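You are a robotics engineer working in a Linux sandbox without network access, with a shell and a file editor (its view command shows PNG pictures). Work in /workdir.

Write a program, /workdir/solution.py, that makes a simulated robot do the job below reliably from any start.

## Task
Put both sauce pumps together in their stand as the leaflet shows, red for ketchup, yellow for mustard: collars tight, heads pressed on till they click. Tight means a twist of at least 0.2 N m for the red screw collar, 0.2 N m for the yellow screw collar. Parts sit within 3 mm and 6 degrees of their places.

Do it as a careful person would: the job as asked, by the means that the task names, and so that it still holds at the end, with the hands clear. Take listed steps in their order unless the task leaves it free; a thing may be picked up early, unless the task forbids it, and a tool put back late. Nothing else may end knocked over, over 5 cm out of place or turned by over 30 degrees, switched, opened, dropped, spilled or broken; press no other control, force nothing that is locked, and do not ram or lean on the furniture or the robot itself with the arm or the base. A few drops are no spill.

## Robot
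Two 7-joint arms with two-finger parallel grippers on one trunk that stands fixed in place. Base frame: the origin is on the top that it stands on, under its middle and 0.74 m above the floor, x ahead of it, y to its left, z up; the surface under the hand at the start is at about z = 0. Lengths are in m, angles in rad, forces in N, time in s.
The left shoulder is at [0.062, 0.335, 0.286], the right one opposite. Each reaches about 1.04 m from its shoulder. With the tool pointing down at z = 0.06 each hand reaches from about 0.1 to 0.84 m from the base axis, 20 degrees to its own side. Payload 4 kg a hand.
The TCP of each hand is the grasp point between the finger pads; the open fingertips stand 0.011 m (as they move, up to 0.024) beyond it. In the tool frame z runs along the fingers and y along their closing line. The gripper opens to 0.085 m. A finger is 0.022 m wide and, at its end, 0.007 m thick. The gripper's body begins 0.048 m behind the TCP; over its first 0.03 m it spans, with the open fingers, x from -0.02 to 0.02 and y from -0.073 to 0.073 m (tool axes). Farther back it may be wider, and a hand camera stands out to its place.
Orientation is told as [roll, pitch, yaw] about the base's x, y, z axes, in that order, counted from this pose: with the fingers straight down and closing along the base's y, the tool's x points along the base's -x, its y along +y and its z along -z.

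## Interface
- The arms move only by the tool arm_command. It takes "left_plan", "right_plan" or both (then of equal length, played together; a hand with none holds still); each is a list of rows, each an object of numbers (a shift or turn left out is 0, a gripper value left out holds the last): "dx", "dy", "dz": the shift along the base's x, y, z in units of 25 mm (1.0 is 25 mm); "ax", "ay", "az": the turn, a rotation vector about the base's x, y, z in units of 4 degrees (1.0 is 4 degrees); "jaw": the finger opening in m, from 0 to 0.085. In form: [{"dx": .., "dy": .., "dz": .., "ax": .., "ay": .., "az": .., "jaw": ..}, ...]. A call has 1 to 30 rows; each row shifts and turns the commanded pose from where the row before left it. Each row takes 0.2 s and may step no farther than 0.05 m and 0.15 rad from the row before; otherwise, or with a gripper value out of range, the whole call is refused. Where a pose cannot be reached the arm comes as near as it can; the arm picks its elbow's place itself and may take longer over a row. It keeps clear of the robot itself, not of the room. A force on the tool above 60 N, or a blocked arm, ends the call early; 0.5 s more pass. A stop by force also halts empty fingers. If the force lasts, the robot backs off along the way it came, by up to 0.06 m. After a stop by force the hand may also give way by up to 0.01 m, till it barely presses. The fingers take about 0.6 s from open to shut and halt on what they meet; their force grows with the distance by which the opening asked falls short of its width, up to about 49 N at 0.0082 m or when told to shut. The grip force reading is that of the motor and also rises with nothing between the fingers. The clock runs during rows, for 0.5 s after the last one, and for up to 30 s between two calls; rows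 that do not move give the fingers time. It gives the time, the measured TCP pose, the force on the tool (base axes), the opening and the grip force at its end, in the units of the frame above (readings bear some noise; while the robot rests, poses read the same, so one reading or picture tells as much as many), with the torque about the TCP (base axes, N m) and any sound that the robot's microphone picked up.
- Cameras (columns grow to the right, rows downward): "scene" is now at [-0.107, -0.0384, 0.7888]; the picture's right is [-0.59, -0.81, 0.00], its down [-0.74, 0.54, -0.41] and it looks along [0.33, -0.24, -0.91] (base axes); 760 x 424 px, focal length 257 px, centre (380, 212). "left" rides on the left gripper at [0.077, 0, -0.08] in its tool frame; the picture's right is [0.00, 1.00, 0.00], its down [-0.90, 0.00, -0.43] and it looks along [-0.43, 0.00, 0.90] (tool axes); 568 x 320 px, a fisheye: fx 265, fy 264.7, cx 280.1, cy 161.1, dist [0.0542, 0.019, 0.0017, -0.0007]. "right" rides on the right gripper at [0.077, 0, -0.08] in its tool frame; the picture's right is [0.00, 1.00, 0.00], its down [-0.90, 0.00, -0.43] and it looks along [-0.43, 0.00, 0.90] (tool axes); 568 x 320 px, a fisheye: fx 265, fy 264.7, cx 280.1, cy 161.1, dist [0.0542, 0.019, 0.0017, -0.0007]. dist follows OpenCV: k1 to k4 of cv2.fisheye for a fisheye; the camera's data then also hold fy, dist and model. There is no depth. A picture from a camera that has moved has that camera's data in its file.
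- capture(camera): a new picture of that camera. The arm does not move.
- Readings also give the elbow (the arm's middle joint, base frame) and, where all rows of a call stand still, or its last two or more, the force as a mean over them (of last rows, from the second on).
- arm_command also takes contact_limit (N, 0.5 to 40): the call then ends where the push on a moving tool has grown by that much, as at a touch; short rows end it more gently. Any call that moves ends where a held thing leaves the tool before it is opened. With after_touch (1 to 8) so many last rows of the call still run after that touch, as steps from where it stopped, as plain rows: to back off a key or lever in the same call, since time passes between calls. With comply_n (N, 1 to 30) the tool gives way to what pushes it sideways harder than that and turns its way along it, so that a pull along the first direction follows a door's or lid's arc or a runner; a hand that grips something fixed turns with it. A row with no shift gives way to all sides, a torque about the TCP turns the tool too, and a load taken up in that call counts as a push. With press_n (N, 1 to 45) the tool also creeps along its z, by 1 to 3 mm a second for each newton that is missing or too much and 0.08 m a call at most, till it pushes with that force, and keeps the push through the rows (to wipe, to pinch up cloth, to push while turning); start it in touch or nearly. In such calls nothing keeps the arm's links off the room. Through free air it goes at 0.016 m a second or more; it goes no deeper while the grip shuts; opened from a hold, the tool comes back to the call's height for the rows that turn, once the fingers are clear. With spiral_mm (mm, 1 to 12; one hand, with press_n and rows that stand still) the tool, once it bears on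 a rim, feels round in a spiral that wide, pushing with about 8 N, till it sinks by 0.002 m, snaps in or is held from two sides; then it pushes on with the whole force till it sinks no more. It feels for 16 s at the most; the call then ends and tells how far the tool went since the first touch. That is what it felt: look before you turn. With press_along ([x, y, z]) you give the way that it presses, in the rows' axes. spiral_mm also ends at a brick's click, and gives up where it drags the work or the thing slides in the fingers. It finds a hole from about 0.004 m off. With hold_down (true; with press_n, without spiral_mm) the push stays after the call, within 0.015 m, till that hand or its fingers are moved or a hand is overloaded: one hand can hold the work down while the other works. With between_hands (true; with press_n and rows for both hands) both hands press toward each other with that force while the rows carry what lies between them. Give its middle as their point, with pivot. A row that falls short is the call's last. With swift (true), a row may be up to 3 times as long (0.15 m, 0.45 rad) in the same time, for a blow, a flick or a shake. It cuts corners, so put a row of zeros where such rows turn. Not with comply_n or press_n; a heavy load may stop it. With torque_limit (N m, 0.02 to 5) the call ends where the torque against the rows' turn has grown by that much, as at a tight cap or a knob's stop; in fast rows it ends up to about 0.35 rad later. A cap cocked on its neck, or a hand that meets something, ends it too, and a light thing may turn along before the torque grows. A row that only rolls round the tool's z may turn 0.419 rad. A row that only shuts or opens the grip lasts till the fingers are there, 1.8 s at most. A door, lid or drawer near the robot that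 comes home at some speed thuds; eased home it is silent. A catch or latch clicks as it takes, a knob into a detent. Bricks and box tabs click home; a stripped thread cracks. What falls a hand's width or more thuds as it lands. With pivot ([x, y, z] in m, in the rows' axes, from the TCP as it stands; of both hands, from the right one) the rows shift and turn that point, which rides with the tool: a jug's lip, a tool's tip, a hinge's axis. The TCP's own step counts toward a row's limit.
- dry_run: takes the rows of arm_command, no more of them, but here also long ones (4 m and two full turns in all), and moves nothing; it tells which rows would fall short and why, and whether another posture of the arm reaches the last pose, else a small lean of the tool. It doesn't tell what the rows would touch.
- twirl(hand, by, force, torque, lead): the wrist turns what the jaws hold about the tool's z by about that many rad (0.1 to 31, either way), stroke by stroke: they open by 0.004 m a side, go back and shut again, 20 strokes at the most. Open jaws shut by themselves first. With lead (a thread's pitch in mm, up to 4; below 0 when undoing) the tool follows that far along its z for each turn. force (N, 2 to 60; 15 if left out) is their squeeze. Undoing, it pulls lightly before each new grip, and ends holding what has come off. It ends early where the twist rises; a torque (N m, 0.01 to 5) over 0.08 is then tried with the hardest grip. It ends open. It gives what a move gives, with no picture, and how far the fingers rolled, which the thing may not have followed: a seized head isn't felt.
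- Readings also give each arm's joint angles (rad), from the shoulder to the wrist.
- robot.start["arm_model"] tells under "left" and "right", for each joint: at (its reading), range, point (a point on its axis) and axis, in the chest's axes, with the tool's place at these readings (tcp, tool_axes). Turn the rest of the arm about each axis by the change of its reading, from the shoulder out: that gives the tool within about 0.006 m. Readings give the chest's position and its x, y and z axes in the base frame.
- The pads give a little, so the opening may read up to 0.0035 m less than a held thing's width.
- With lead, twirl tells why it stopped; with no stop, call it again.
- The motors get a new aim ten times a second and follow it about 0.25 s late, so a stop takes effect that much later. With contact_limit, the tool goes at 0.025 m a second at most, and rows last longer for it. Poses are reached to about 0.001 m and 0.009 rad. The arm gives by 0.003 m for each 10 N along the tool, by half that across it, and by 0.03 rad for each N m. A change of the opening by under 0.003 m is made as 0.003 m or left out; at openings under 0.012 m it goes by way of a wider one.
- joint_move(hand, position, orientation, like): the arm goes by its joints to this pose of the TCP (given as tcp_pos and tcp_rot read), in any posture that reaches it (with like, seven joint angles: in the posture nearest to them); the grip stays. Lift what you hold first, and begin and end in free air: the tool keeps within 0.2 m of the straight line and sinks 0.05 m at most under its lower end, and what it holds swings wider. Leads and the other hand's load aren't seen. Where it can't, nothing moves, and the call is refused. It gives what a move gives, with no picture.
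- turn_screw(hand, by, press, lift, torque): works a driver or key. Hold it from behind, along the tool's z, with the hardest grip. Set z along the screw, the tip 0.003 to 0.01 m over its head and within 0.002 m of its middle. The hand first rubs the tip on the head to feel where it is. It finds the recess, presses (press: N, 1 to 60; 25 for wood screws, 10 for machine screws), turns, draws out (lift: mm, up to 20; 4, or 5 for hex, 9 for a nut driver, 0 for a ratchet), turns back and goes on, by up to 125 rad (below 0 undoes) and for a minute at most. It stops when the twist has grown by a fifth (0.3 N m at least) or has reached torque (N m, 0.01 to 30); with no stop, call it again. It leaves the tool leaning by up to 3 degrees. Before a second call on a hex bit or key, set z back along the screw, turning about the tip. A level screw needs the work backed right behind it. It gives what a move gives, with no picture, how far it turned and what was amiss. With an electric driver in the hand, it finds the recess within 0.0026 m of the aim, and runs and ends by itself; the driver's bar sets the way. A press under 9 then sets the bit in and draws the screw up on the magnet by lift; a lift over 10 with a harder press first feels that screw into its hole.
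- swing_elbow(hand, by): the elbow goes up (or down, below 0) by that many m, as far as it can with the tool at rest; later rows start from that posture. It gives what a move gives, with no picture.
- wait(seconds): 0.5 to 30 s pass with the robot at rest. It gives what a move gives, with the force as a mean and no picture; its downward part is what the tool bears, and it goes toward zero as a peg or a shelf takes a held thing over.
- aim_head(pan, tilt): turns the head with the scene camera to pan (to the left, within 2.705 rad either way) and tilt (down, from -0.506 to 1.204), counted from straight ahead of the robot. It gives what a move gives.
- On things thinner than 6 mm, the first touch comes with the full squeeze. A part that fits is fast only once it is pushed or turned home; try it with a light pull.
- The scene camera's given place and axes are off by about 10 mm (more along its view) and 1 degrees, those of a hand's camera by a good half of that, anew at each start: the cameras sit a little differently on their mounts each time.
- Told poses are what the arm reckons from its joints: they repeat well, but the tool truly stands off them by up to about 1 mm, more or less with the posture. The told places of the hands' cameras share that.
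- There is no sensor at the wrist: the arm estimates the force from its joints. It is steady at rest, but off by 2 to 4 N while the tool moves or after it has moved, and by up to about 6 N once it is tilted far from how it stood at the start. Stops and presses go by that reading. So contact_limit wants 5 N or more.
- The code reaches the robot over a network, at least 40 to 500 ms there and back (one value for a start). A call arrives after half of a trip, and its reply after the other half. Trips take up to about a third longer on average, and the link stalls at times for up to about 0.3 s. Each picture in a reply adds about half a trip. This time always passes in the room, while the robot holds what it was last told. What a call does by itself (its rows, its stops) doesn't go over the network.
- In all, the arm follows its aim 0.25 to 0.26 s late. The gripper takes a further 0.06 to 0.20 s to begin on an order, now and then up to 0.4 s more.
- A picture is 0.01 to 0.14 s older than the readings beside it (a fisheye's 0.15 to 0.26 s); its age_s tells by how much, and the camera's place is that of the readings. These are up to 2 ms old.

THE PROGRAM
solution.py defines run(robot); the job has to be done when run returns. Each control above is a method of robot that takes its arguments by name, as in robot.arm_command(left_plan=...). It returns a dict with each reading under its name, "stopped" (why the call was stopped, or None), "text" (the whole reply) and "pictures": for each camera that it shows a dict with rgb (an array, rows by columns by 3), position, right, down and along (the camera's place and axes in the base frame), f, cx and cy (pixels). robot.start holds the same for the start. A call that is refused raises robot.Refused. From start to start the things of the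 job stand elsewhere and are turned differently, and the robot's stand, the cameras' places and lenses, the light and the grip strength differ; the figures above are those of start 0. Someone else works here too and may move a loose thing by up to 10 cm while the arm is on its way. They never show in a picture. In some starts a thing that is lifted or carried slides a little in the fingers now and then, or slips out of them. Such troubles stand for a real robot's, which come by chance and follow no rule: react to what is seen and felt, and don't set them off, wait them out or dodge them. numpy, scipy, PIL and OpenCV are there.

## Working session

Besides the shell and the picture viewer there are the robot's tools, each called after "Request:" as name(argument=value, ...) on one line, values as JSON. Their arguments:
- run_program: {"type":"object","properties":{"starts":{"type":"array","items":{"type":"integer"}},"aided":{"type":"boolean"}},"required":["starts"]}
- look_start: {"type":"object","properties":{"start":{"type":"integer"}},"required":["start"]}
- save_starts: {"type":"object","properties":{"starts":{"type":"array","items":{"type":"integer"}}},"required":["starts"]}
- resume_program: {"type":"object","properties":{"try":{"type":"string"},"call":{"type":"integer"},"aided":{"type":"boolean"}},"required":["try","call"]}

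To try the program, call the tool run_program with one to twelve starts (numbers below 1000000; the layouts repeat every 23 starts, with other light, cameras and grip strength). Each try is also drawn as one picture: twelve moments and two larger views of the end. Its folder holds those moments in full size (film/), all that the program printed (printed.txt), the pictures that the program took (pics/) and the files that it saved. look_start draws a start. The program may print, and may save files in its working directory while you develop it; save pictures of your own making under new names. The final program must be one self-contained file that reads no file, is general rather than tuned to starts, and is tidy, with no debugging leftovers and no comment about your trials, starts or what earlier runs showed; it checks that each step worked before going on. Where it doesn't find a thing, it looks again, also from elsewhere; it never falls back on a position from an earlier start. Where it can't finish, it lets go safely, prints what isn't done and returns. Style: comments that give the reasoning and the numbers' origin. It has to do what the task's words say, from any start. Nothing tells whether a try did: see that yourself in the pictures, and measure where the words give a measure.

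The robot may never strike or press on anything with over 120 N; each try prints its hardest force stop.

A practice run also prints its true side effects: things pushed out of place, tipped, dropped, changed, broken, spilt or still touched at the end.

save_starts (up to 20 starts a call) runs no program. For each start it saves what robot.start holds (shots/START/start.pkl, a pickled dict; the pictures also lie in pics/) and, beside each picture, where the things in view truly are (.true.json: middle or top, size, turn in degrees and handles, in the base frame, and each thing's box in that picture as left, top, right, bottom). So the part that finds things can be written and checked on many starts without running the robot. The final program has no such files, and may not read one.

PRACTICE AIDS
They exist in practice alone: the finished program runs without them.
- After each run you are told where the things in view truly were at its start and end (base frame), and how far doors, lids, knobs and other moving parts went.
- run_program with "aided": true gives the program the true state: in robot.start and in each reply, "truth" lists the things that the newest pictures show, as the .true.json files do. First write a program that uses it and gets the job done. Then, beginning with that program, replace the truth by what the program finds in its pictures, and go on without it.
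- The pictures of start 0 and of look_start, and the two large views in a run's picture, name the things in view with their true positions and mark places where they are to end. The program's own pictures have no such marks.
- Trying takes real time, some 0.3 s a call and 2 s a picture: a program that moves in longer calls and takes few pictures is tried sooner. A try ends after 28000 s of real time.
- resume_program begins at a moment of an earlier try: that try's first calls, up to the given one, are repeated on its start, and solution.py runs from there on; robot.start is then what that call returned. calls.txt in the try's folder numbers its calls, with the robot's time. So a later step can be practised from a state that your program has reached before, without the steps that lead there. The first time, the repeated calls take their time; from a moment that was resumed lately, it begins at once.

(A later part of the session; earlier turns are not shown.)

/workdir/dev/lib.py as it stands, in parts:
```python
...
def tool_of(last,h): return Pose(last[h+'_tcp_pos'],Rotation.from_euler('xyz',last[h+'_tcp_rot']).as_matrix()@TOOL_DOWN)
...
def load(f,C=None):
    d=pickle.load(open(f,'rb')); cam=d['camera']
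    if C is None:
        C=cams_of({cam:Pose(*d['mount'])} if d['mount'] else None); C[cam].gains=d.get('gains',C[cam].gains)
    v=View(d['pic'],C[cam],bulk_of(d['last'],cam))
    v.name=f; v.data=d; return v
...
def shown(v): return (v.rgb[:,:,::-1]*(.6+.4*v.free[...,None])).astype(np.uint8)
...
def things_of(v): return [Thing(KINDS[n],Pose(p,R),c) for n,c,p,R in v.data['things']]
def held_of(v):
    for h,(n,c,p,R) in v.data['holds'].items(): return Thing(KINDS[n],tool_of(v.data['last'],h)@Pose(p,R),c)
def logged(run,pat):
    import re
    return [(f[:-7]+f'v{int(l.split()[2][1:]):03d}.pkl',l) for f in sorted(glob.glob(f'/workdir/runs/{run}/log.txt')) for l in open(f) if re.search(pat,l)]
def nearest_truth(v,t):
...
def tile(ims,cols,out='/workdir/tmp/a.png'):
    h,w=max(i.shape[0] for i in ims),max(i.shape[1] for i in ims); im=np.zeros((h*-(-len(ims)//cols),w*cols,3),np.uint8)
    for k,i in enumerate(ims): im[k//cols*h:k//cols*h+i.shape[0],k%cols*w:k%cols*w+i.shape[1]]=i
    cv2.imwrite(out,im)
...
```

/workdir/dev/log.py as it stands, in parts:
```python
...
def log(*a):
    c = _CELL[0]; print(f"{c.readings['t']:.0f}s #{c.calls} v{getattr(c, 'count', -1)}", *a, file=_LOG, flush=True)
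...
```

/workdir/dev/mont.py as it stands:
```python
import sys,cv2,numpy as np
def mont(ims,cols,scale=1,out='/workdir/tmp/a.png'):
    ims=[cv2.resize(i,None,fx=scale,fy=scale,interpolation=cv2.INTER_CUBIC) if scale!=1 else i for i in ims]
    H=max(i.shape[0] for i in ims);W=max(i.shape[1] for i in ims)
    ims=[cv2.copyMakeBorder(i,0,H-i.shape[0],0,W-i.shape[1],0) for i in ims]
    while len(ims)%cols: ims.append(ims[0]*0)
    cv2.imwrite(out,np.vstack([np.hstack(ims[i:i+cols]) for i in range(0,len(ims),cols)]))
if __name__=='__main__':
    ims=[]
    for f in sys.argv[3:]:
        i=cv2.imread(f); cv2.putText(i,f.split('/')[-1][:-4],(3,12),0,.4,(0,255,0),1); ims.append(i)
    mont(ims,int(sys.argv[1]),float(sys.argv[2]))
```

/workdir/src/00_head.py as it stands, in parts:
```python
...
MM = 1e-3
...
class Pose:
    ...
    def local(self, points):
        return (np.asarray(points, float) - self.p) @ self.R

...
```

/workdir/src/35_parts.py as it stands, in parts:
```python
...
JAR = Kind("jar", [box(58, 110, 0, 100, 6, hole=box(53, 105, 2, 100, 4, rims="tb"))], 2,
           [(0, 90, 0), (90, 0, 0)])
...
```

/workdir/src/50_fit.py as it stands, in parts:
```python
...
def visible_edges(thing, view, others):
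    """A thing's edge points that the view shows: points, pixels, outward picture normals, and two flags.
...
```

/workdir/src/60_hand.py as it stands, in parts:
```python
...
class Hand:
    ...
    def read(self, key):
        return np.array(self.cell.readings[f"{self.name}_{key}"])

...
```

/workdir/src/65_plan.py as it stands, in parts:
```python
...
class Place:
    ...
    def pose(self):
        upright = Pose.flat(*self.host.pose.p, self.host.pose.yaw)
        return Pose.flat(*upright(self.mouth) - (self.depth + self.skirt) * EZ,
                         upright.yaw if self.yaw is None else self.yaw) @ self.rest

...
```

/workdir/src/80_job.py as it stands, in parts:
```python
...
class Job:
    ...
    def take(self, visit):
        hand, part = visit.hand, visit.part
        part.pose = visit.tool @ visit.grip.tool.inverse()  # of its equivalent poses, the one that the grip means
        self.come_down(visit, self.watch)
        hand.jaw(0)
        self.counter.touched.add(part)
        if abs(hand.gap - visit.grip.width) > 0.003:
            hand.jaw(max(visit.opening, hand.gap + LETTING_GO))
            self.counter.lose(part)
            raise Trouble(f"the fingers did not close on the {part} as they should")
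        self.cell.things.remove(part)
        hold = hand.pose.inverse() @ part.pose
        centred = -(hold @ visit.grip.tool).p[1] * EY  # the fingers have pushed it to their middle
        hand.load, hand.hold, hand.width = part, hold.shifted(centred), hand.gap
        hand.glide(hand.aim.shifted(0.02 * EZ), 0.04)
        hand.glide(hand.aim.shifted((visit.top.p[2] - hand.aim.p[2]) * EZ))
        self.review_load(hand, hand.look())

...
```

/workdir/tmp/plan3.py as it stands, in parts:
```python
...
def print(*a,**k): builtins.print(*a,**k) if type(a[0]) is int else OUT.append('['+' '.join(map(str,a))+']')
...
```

```bash
cd /workdir && cat > tmp/v2.py <<'E'
exec(open('dev/lib.py').read())
ims=[]
for run,n in (('019_start123',26),('019_start135',35),('019_start135',37)):
    v=load(f'runs/{run}/v{n:03d}.pkl'); h=held_of(v); im=shown(v).copy()
    for t in [h] if h else [t for t in things_of(v) if t.kind is JAR]:
        for a in visible_edges(t,v,())[1]: cv2.circle(im,tuple(a.round().astype(int).tolist()),1,(0,0,255),-1)
    ims.append(cv2.resize(im,None,fx=.75,fy=.75))
tile(ims,3)
E
python tmp/v2.py
```

```text
(no output)
```

View /workdir/tmp/a.png

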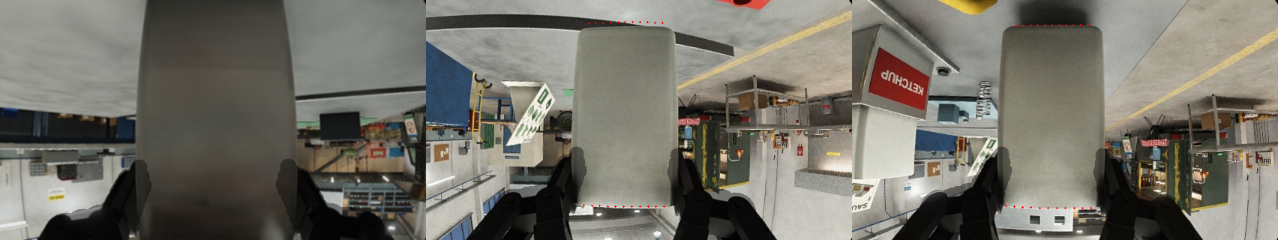

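```bash
cd /workdir && cat > tmp/v3.py <<'E'
exec(open('dev/lib.py').read())
import re
for run in sorted(glob.glob('runs/01[89]_*')):
    lines=open(run+'/log.txt').read().split('\n')
    for i,l in enumerate(lines):
        if ' take jar' in l and 'lean 0' not in l and 'lean 15' not in l:
            for m in lines[i+1:i+14]:
                if 'taken' in m or 'did not close' in m:
                    k=int([x for x in lines[i+1:i+14] if 'review jar' in x and lines.index(x)<lines.index(m)][-1].split()[2][1:])
                    v=load(f'{run}/v{k:03d}.pkl'); T=tool_of(v.data['last'],v.camera.name); j=min([t for t in things_of(v) if t.kind is JAR],key=lambda t:np.linalg.norm(t.middle-T.p))
                    c=T.local(j.pose([[0,.055,.1],[0,-.055,.1]]))*1000; c=c[c[:,2].argmin()]
                    q=T.local(j.pose(np.mgrid[0:1,-55:55.1:.5,0:100.1:.5].reshape(3,-1).T*MM))*1000
                    print(run[-3:],l.split(']')[1][:28],'corner x,z',c[[0,2]].round(),'deepest within |x|<20',q[abs(q[:,0])<20,2].min().round(),m.split(' ',3)[3][:30]); break
E
python tmp/v3.py | sort -k12 | cut -c1-150
```

```text
112  lean 60 cost 10 grip 16 ope corner x,z [  1. -19.] deepest within |x|<20 -19.0  taken, gap [57.9]
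112  lean 60 cost 10 grip 16 ope corner x,z [  1. -20.] deepest within |x|<20 -20.0  taken, gap [57.9]
123  lean 60 cost 15 grip 19 ope corner x,z [  2. -17.] deepest within |x|<20 -17.0  taken, gap [58.1]
135  lean 60 cost 10 grip 16 ope corner x,z [ -1. -20.] deepest within |x|<20 -20.0  taken, gap [58.0]
114  lean 30 cost 3 grip 5 open  corner x,z [-36. -29.] deepest within |x|<20 -19.0  taken, gap [58.0]
102  lean 30 cost 3 grip 5 open  corner x,z [-39. -30.] deepest within |x|<20 -19.0  taken, gap [58.1]
t92  lean 30 cost 12 grip 5 open corner x,z [-40. -31.] deepest within |x|<20 -19.0  taken, gap [58.0]
123  lean 60 cost 11 grip 14 ope corner x,z [-14. -43.] deepest within |x|<20 -43.0 TROUBLE the fingers did not cl
123  lean 60 cost 10 grip 14 ope corner x,z [-14. -44.] deepest within |x|<20 -44.0 TROUBLE the fingers did not cl
123  lean 60 cost 13 grip 14 ope corner x,z [-13. -44.] deepest within |x|<20 -44.0 TROUBLE the fingers did not cl
105  lean 30 cost 12 grip 11 ope corner x,z [17. -5.] deepest within |x|<20 -5.0  taken, gap [58.1]
105  lean 30 cost 12 grip 11 ope corner x,z [17. -5.] deepest within |x|<20 -5.0  taken, gap [58.1]
105  lean 45 cost 6 grip 27 open corner x,z [ 0. 14.] deepest within |x|<20 14.0  taken, gap [2.7]
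t92  lean 45 cost 6 grip 27 open corner x,z [ 0. 14.] deepest within |x|<20 14.0  taken, gap [2.8]
105  lean 45 cost 6 grip 27 open corner x,z [ 0. 15.] deepest within |x|<20 15.0  taken, gap [2.7]
123  lean 60 cost 10 grip 14 ope corner x,z [ 11. -42.] deepest within |x|<20 -42.0 TROUBLE the fingers did not cl
123  lean 60 cost 11 grip 14 ope corner x,z [ 12. -45.] deepest within |x|<20 -45.0 TROUBLE the fingers did not cl
123  lean 30 cost 7 grip 23 open corner x,z [-1. 13.] deepest within |x|<20 13.0  taken, gap [3.0]
119  lean 30 cost 3 grip 23 open corner x,z [ 2. 13.] deepest within |x|<20 13.0  taken, gap [2.8]
t93  lean 30 cost 3 grip 5 open  corner x,z [ 35. -29.] deepest within |x|<20 -20.0  taken, gap [58.0]
```

```bash
cd /workdir && wc -l src/*.py && cat src/00_head.py src/10_solids.py src/20_view.py
```

```text
   105 src/00_head.py
   136 src/10_solids.py
    98 src/20_view.py
    79 src/30_things.py
    47 src/35_parts.py
   144 src/40_arm.py
   155 src/50_fit.py
   259 src/55_find.py
   287 src/60_hand.py
   225 src/65_plan.py
   198 src/70_counter.py
   527 src/80_job.py
  2260 total
"""Assemble two sauce pumps in their stand."""
import contextlib
import copy
import functools
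import itertools

import cv2
import numpy as np
from scipy import ndimage
from scipy.spatial import Delaunay, cKDTree
from scipy.spatial.transform import Rotation

MM = 1e-3
DEG = np.pi / 180
EX, EY, EZ = np.eye(3)
TOOL_DOWN = np.diag([-1.0, 1.0, -1.0])  # the tool's axes at roll = pitch = yaw = 0
HANDS = ("left", "right")


# ---------------------------------------------------------------- small maths

def unit(v):
    v = np.asarray(v, float)
    return v / (np.linalg.norm(v, axis=-1, keepdims=True) + 1e-12)


def turn(vector):
    return Rotation.from_rotvec(vector).as_matrix()


def turn_vector(matrix):
    return Rotation.from_matrix(matrix).as_rotvec()


def turn_onto(a, b):
    """The smallest rotation that takes direction a to direction b."""
    axis = np.cross(a, b)
    if np.linalg.norm(axis) < 1e-9:
        axis = np.cross(a, [0.6, 0.8, 0.0] if abs(a[2]) > 0.5 else EZ)
    return turn(unit(axis) * np.arccos(np.clip(unit(a) @ unit(b), -1, 1)))


def roll_pitch_yaw(R):
    """Angles about the base's x, y and z; the roll makes up for whatever yaw is taken at a right-angled pitch."""
    yaw = np.arctan2(R[1, 0], R[0, 0])
    R = turn(-yaw * EZ) @ R
    return [float(np.arctan2(-R[1, 2], R[1, 1])), float(np.arctan2(-R[2, 0], R[0, 0])), float(yaw)]


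def orthonormal(matrix):
    u, _, vt = np.linalg.svd(matrix)
    return u @ vt


class Pose:
    """A rigid placement: origin p and axes (the columns of R)."""

    def __init__(self, p=(0, 0, 0), R=None):
        self.p = np.array(p, float)
        self.R = np.eye(3) if R is None else np.array(R, float)

    @staticmethod
    def flat(x, y, z=0.0, yaw=0.0):
        return Pose((x, y, z), turn(EZ * yaw))

    def __call__(self, points):
        return np.asarray(points, float) @ self.R.T + self.p

    def __matmul__(self, other):
        return Pose(self(other.p), self.R @ other.R)

    def local(self, points):
        return (np.asarray(points, float) - self.p) @ self.R

    def inverse(self):
        return Pose(-self.p @ self.R, self.R.T)

    def shifted(self, by):
        return Pose(self.p + by, self.R)

    def turned(self, vector, about=None):
        about = self.p if about is None else about
        R = turn(vector)
        return Pose(about + R @ (self.p - about), R @ self.R)

    def towards(self, other, share):
        R = turn(share * turn_vector(other.R @ self.R.T)) @ self.R
        return Pose(self.p + share * (other.p - self.p), R)

    def apart(self, other):
        """Distance and angle to another pose."""
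        return np.linalg.norm(other.p - self.p), np.linalg.norm(turn_vector(other.R @ self.R.T))

    @property
    def axis(self):
        return self.R[:, 2]

    @property
    def tilt(self):
        return np.arccos(np.clip(self.R[2, 2], -1, 1))

    @property
    def yaw(self):
        return np.arctan2(self.R[1, 0] - self.R[0, 1], self.R[0, 0] + self.R[1, 1])


# ---------------------------------------------------------------- solids

class Solid:
    """A prism along its z with half widths a, b and corner radius r; a = b = r is a cylinder.

    `hole` is a solid cut out of it. `rims` names the outlines that show as edges in a
    picture: t(op), b(ottom), s(ides), or o for the outline of a sphere.
    """

    def __init__(self, a, b, r, z0, z1, at=None, hole=None, rims="tbs"):
        self.a, self.b, self.r, self.z0, self.z1 = a, b, r, z0, z1
        self.at, self.hole, self.rims = at or Pose(), hole, rims
        self.round = r >= max(a, b)

    def _distance(self, q):
        dx, dy = np.abs(q[..., 0]) - self.a + self.r, np.abs(q[..., 1]) - self.b + self.r
        side = np.hypot(dx.clip(0), dy.clip(0)) + np.maximum(dx, dy).clip(None, 0) - self.r
        dz = np.maximum(self.z0 - q[..., 2], q[..., 2] - self.z1)
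        return np.hypot(side.clip(0), dz.clip(0)) + np.maximum(side, dz).clip(None, 0)

    def distance(self, points):
        """Signed distance to the material; an open hole is taken to run on beyond its mouth."""
        q = self.at.local(points)
        d = self._distance(q)
        if self.hole:
            h = self.hole
            bore = Solid(h.a, h.b, h.r, h.z0 - (h.z0 <= self.z0), h.z1 + (h.z1 >= self.z1))
            inside = -bore._distance(q)
            d = np.where((d > 0) & (inside > 0), np.hypot(d, inside), np.maximum(d, inside))
        return d

    def _span(self, q, d):
        """Where the rays q + t d enter and leave the prism."""
        d = np.where(np.abs(d) < 1e-9, 1e-9, d)
        t0 = (np.array([-self.a, -self.b, self.z0]) - q) / d
        t1 = (np.array([self.a, self.b, self.z1]) - q) / d
        enter, leave = np.minimum(t0, t1).max(-1), np.maximum(t0, t1).min(-1)
        if self.round:
            dd = d[..., 0] ** 2 + d[..., 1] ** 2
            mid = -(q[..., 0] * d[..., 0] + q[..., 1] * d[..., 1]) / dd
            half = np.sqrt((mid ** 2 - (q[..., 0] ** 2 + q[..., 1] ** 2 - self.a ** 2) / dd).clip(0))
            enter, leave = np.maximum(enter, mid - half), np.minimum(leave, mid + half)
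        return enter, leave

    def crossed(self, points, eye):
        """The length of material on the way from each point to the eye."""
        q = self.at.local(points)
        d = self.at.local(eye) - q
        far = np.linalg.norm(d, axis=-1)
        d = d / far[..., None]
        enter, leave = self._span(q, d)
        enter, leave = enter.clip(0), np.minimum(leave, far)
        length = (leave - enter).clip(0) * (self.rims != "o")
        if self.hole:
            h0, h1 = self.hole._span(q, d)
            length = length - (np.minimum(leave, h1) - np.maximum(enter, h0)).clip(0)
        return length

    @functools.lru_cache(maxsize=None)
    def outline(self, step):
        """Points round the cross-section, about `step` apart, and their outward normals, both at z = 0."""
        points, normals = [], []
        a, b = self.a - self.r, self.b - self.r
        for k, (sx, sy) in enumerate(((1, 1), (-1, 1), (-1, -1), (1, -1))):
            n = max(int(1.57 * self.r / step + 0.5), 3 * self.round)
            angle = (k + (np.arange(n) + 0.5) / max(n, 1)) * np.pi / 2
            arc = np.outer(np.cos(angle), EX) + np.outer(np.sin(angle), EY)
            points.append([sx * a, sy * b, 0] + self.r * arc)
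            normals.append(arc)
            n = int(2 * (b if k % 2 else a) / step + 0.37)
            normal, half = (sx * EX, b * EY) if k % 2 else (sy * EY, a * EX)
            points.append(normal * [self.a, self.b, 0] + np.outer((2 * np.arange(n) + 1) / max(n, 1) - 1, half))
            normals.append(np.tile(normal, (n, 1)))
        return np.vstack(points), np.vstack(normals)

    def skin(self, step):
        """Points spread over the outer wall."""
        heights = np.linspace(self.z0, self.z1, int((self.z1 - self.z0) / step) + 2)
        return self.at(np.vstack([self.outline(step)[0] + z * EZ for z in heights]))

    def edges(self, eye, step, is_hole=False):
        """What shows as an edge from the eye: points, tangents, outward normals and whether an end face lies inside."""
        eye = self.at.local(eye)
        ring, normal = self.outline(step)
        around, normal = np.cross(EZ, normal), -normal if is_hole else normal
        found = [(np.zeros((0, 3)), EZ, EZ, False)]
        if "o" in self.rims:
            middle = EZ * (self.z0 + self.z1) / 2
            face = turn_onto(EZ, unit(eye - middle)).T
            found.append((middle + ring @ face, around @ face, normal @ face, False))
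        if "t" in self.rims:
            found.append((ring + self.z1 * EZ, around, normal, eye[2] > self.z1))
        if "b" in self.rims:
            found.append((ring + self.z0 * EZ, around, normal, False))
        if "s" in self.rims:
            n = int((self.z1 - self.z0) / step + 0.37)
            line = np.outer(self.z0 + (self.z1 - self.z0) * (np.arange(n) + 0.5) / max(n, 1), EZ)
            found += [(foot + line, EZ, outward, False) for foot, outward in self._side_lines(eye * [1, 1, 0])]
        found = [(p, np.broadcast_to(t, p.shape), np.broadcast_to(n, p.shape), np.full(len(p), lit))
                 for p, t, n, lit in found]
        if self.hole:
            found.append(self.hole.edges(eye, step, True))
        points, tangents, normals, lit = map(np.concatenate, zip(*found))
        return self.at(points), tangents @ self.at.R.T, normals @ self.at.R.T, lit

    def _side_lines(self, eye):
        """The upright edges: sharp corners, or where the line of sight grazes a rounded one."""
        for sign in np.array([[1, 1, 0], [-1, 1, 0], [-1, -1, 0], [1, -1, 0]]):
            centre = sign * [self.a - self.r, self.b - self.r, 0]
            away = eye - centre
            if self.r == 0:
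                yield centre, unit(sign)
            elif np.linalg.norm(away) > self.r:
                for side in (-1, 1):
                    angle = np.arctan2(away[1], away[0]) + side * np.arccos(self.r / np.linalg.norm(away))
                    normal = np.array([np.cos(angle), np.sin(angle), 0])
                    if (normal * sign)[:2].min() > 0:
                        yield centre + self.r * normal, normal


def box(w, d, z0, z1, r=0.0, x=0.0, y=0.0, **more):
    """A box of width w and depth d, all in mm."""
    return Solid(w / 2 * MM, d / 2 * MM, r * MM, z0 * MM, z1 * MM, Pose((x * MM, y * MM, 0)), **more)


def cylinder(diameter, z0, z1, **more):
    return box(diameter, diameter, z0, z1, diameter / 2, **more)


def rod(diameter, start, end):
    way = np.subtract(end, start)
    solid = cylinder(diameter, 0, np.linalg.norm(way), rims="s")
    solid.at = Pose(np.multiply(start, MM), turn_onto(EZ, unit(way)))
    return solid


# ---------------------------------------------------------------- pictures

class Camera:
    """What is learnt about a camera: how it truly sits, relative to its told pose, and its colour cast."""

    def __init__(self, name):
        self.name, self.mount, self.gains = name, Pose(), np.ones(3, np.float32)


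class View:
    """A picture with its camera, and the robot's bulk at that moment as spheres (rows of x, y, z, radius)."""

    def __init__(self, picture, camera, bulk):
        self.camera, self.rgb, self.bulk = camera, np.asarray(picture["rgb"], np.uint8), bulk
        axes = np.array([picture["right"], picture["down"], picture["along"]]).T
        self.told = Pose(picture["position"], orthonormal(axes))
        self.focal = np.array([picture["f"], picture.get("fy", picture["f"])])
        self.centre = np.array([picture["cx"], picture["cy"]])
        self.fisheye = picture["dist"] if picture.get("model") == "fisheye" else None
        self.size = np.array(self.rgb.shape[1::-1])
        self.develop()

    def develop(self):
        """Apply what is known of the camera, and mask what the robot hides."""
        self.pose = self.told @ self.camera.mount
        self.smooth = cv2.GaussianBlur(self.rgb * self.camera.gains, (0, 0), 0.6)
        self.grey, self.masks = self.smooth.mean(2), {}
        self.free = np.ones(self.rgb.shape[:2], np.float32)
        q = self.pose.local(self.bulk[:, :3])
        far = np.linalg.norm(q, axis=1)
        ahead = (q[:, 2] > 0.2 * far) & (far > 1.3 * self.bulk[:, 3])
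        radii = 1.1 * self.focal[0] * np.arcsin(self.bulk[ahead, 3] / far[ahead]) + 2  # a fisheye widens them
        for pixel, radius in zip(self.project(self.bulk[ahead, :3]).round().astype(int).tolist(), radii):
            cv2.circle(self.free, pixel, int(radius), 0, -1)

    def _stretch(self, angle):
        k, a2 = self.fisheye, angle * angle
        return 1 + a2 * (k[0] + a2 * (k[1] + a2 * (k[2] + a2 * k[3])))

    def project(self, points):
        q = self.pose.local(points)
        if self.fisheye is None:
            return q[..., :2] / q[..., 2:].clip(1e-3) * self.focal + self.centre
        off = np.hypot(q[..., 0], q[..., 1]) + 1e-12
        angle = np.arctan2(off, q[..., 2]).clip(0, 1.6)
        return q[..., :2] * (angle * self._stretch(angle) / off)[..., None] * self.focal + self.centre

    def rays(self, pixels):
        m = (np.asarray(pixels, float) - self.centre) / self.focal
        off = np.linalg.norm(m, axis=-1) + 1e-12
        angle = np.arctan(off)
        if self.fisheye is not None:
            for _ in range(12):
                angle = off / self._stretch(angle)
        return np.concatenate([m * (np.sin(angle) / off)[..., None], np.cos(angle)[..., None]], -1) @ self.pose.R.T

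    def on_level(self, pixels, z):
        """Where the rays of these pixels meet the level z."""
        d = self.rays(pixels)
        return self.pose.p + d * ((z - self.pose.p[2]) / d[..., 2].clip(None, -1e-3))[..., None]

    def glitter(self):
        """A coil of wire has no outline, but its light and dark alternate: steps and single lines drop out of this."""
        wide, narrow = (cv2.getStructuringElement(cv2.MORPH_ELLIPSE, (size, size)) for size in (7, 5))
        swing = cv2.morphologyEx(self.grey, cv2.MORPH_CLOSE, wide) - cv2.morphologyEx(self.grey, cv2.MORPH_OPEN, wide)
        swing = cv2.morphologyEx(swing, cv2.MORPH_OPEN, narrow)
        return np.dstack([cv2.GaussianBlur(100 * np.tanh(swing / 25), (0, 0), 0.8)] * 3)

    def coloured(self, colour):
        if colour not in self.masks:
            mask = self.glitter[..., 0] / 100 if colour == "wire" else has_colour(self.smooth, colour)
            self.masks[colour] = mask.astype(np.float32)
        return self.masks[colour]

    def faces(self, thing):
        """Whether a thing may be in the picture."""
        q = self.pose.local(thing.middle)
        border = 1.3 * self.focal[0] * thing.kind.radius / np.linalg.norm(q)
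        return q[2] > 0 and (np.abs(self.project(thing.middle) - self.size / 2) < self.size / 2 + border).all()

    def pixel_size(self, point):
        return np.linalg.norm(point - self.pose.p) / self.focal[0]

    def shows(self, pixels, border=3):
        inside = ((pixels >= border) & (pixels <= self.size - 1 - border)).all(-1)
        return inside & (sample(self.free, pixels) > 0.99)


def sample(image, pixels):
    """Bilinear look-up of an array of pixel positions."""
    flat = np.asarray(pixels, np.float32).reshape(-1, 2)
    n, width = len(flat), 1024  # cv2.remap takes maps with sides under 32768
    flat = np.concatenate([flat, np.zeros((-n % width or width, 2), np.float32)]).reshape(-1, width, 2)
    values = cv2.remap(image, flat, None, cv2.INTER_LINEAR, borderMode=cv2.BORDER_REPLICATE)
    return values.reshape(-1, *image.shape[2:])[:n].reshape(*np.shape(pixels)[:-1], *image.shape[2:])
```

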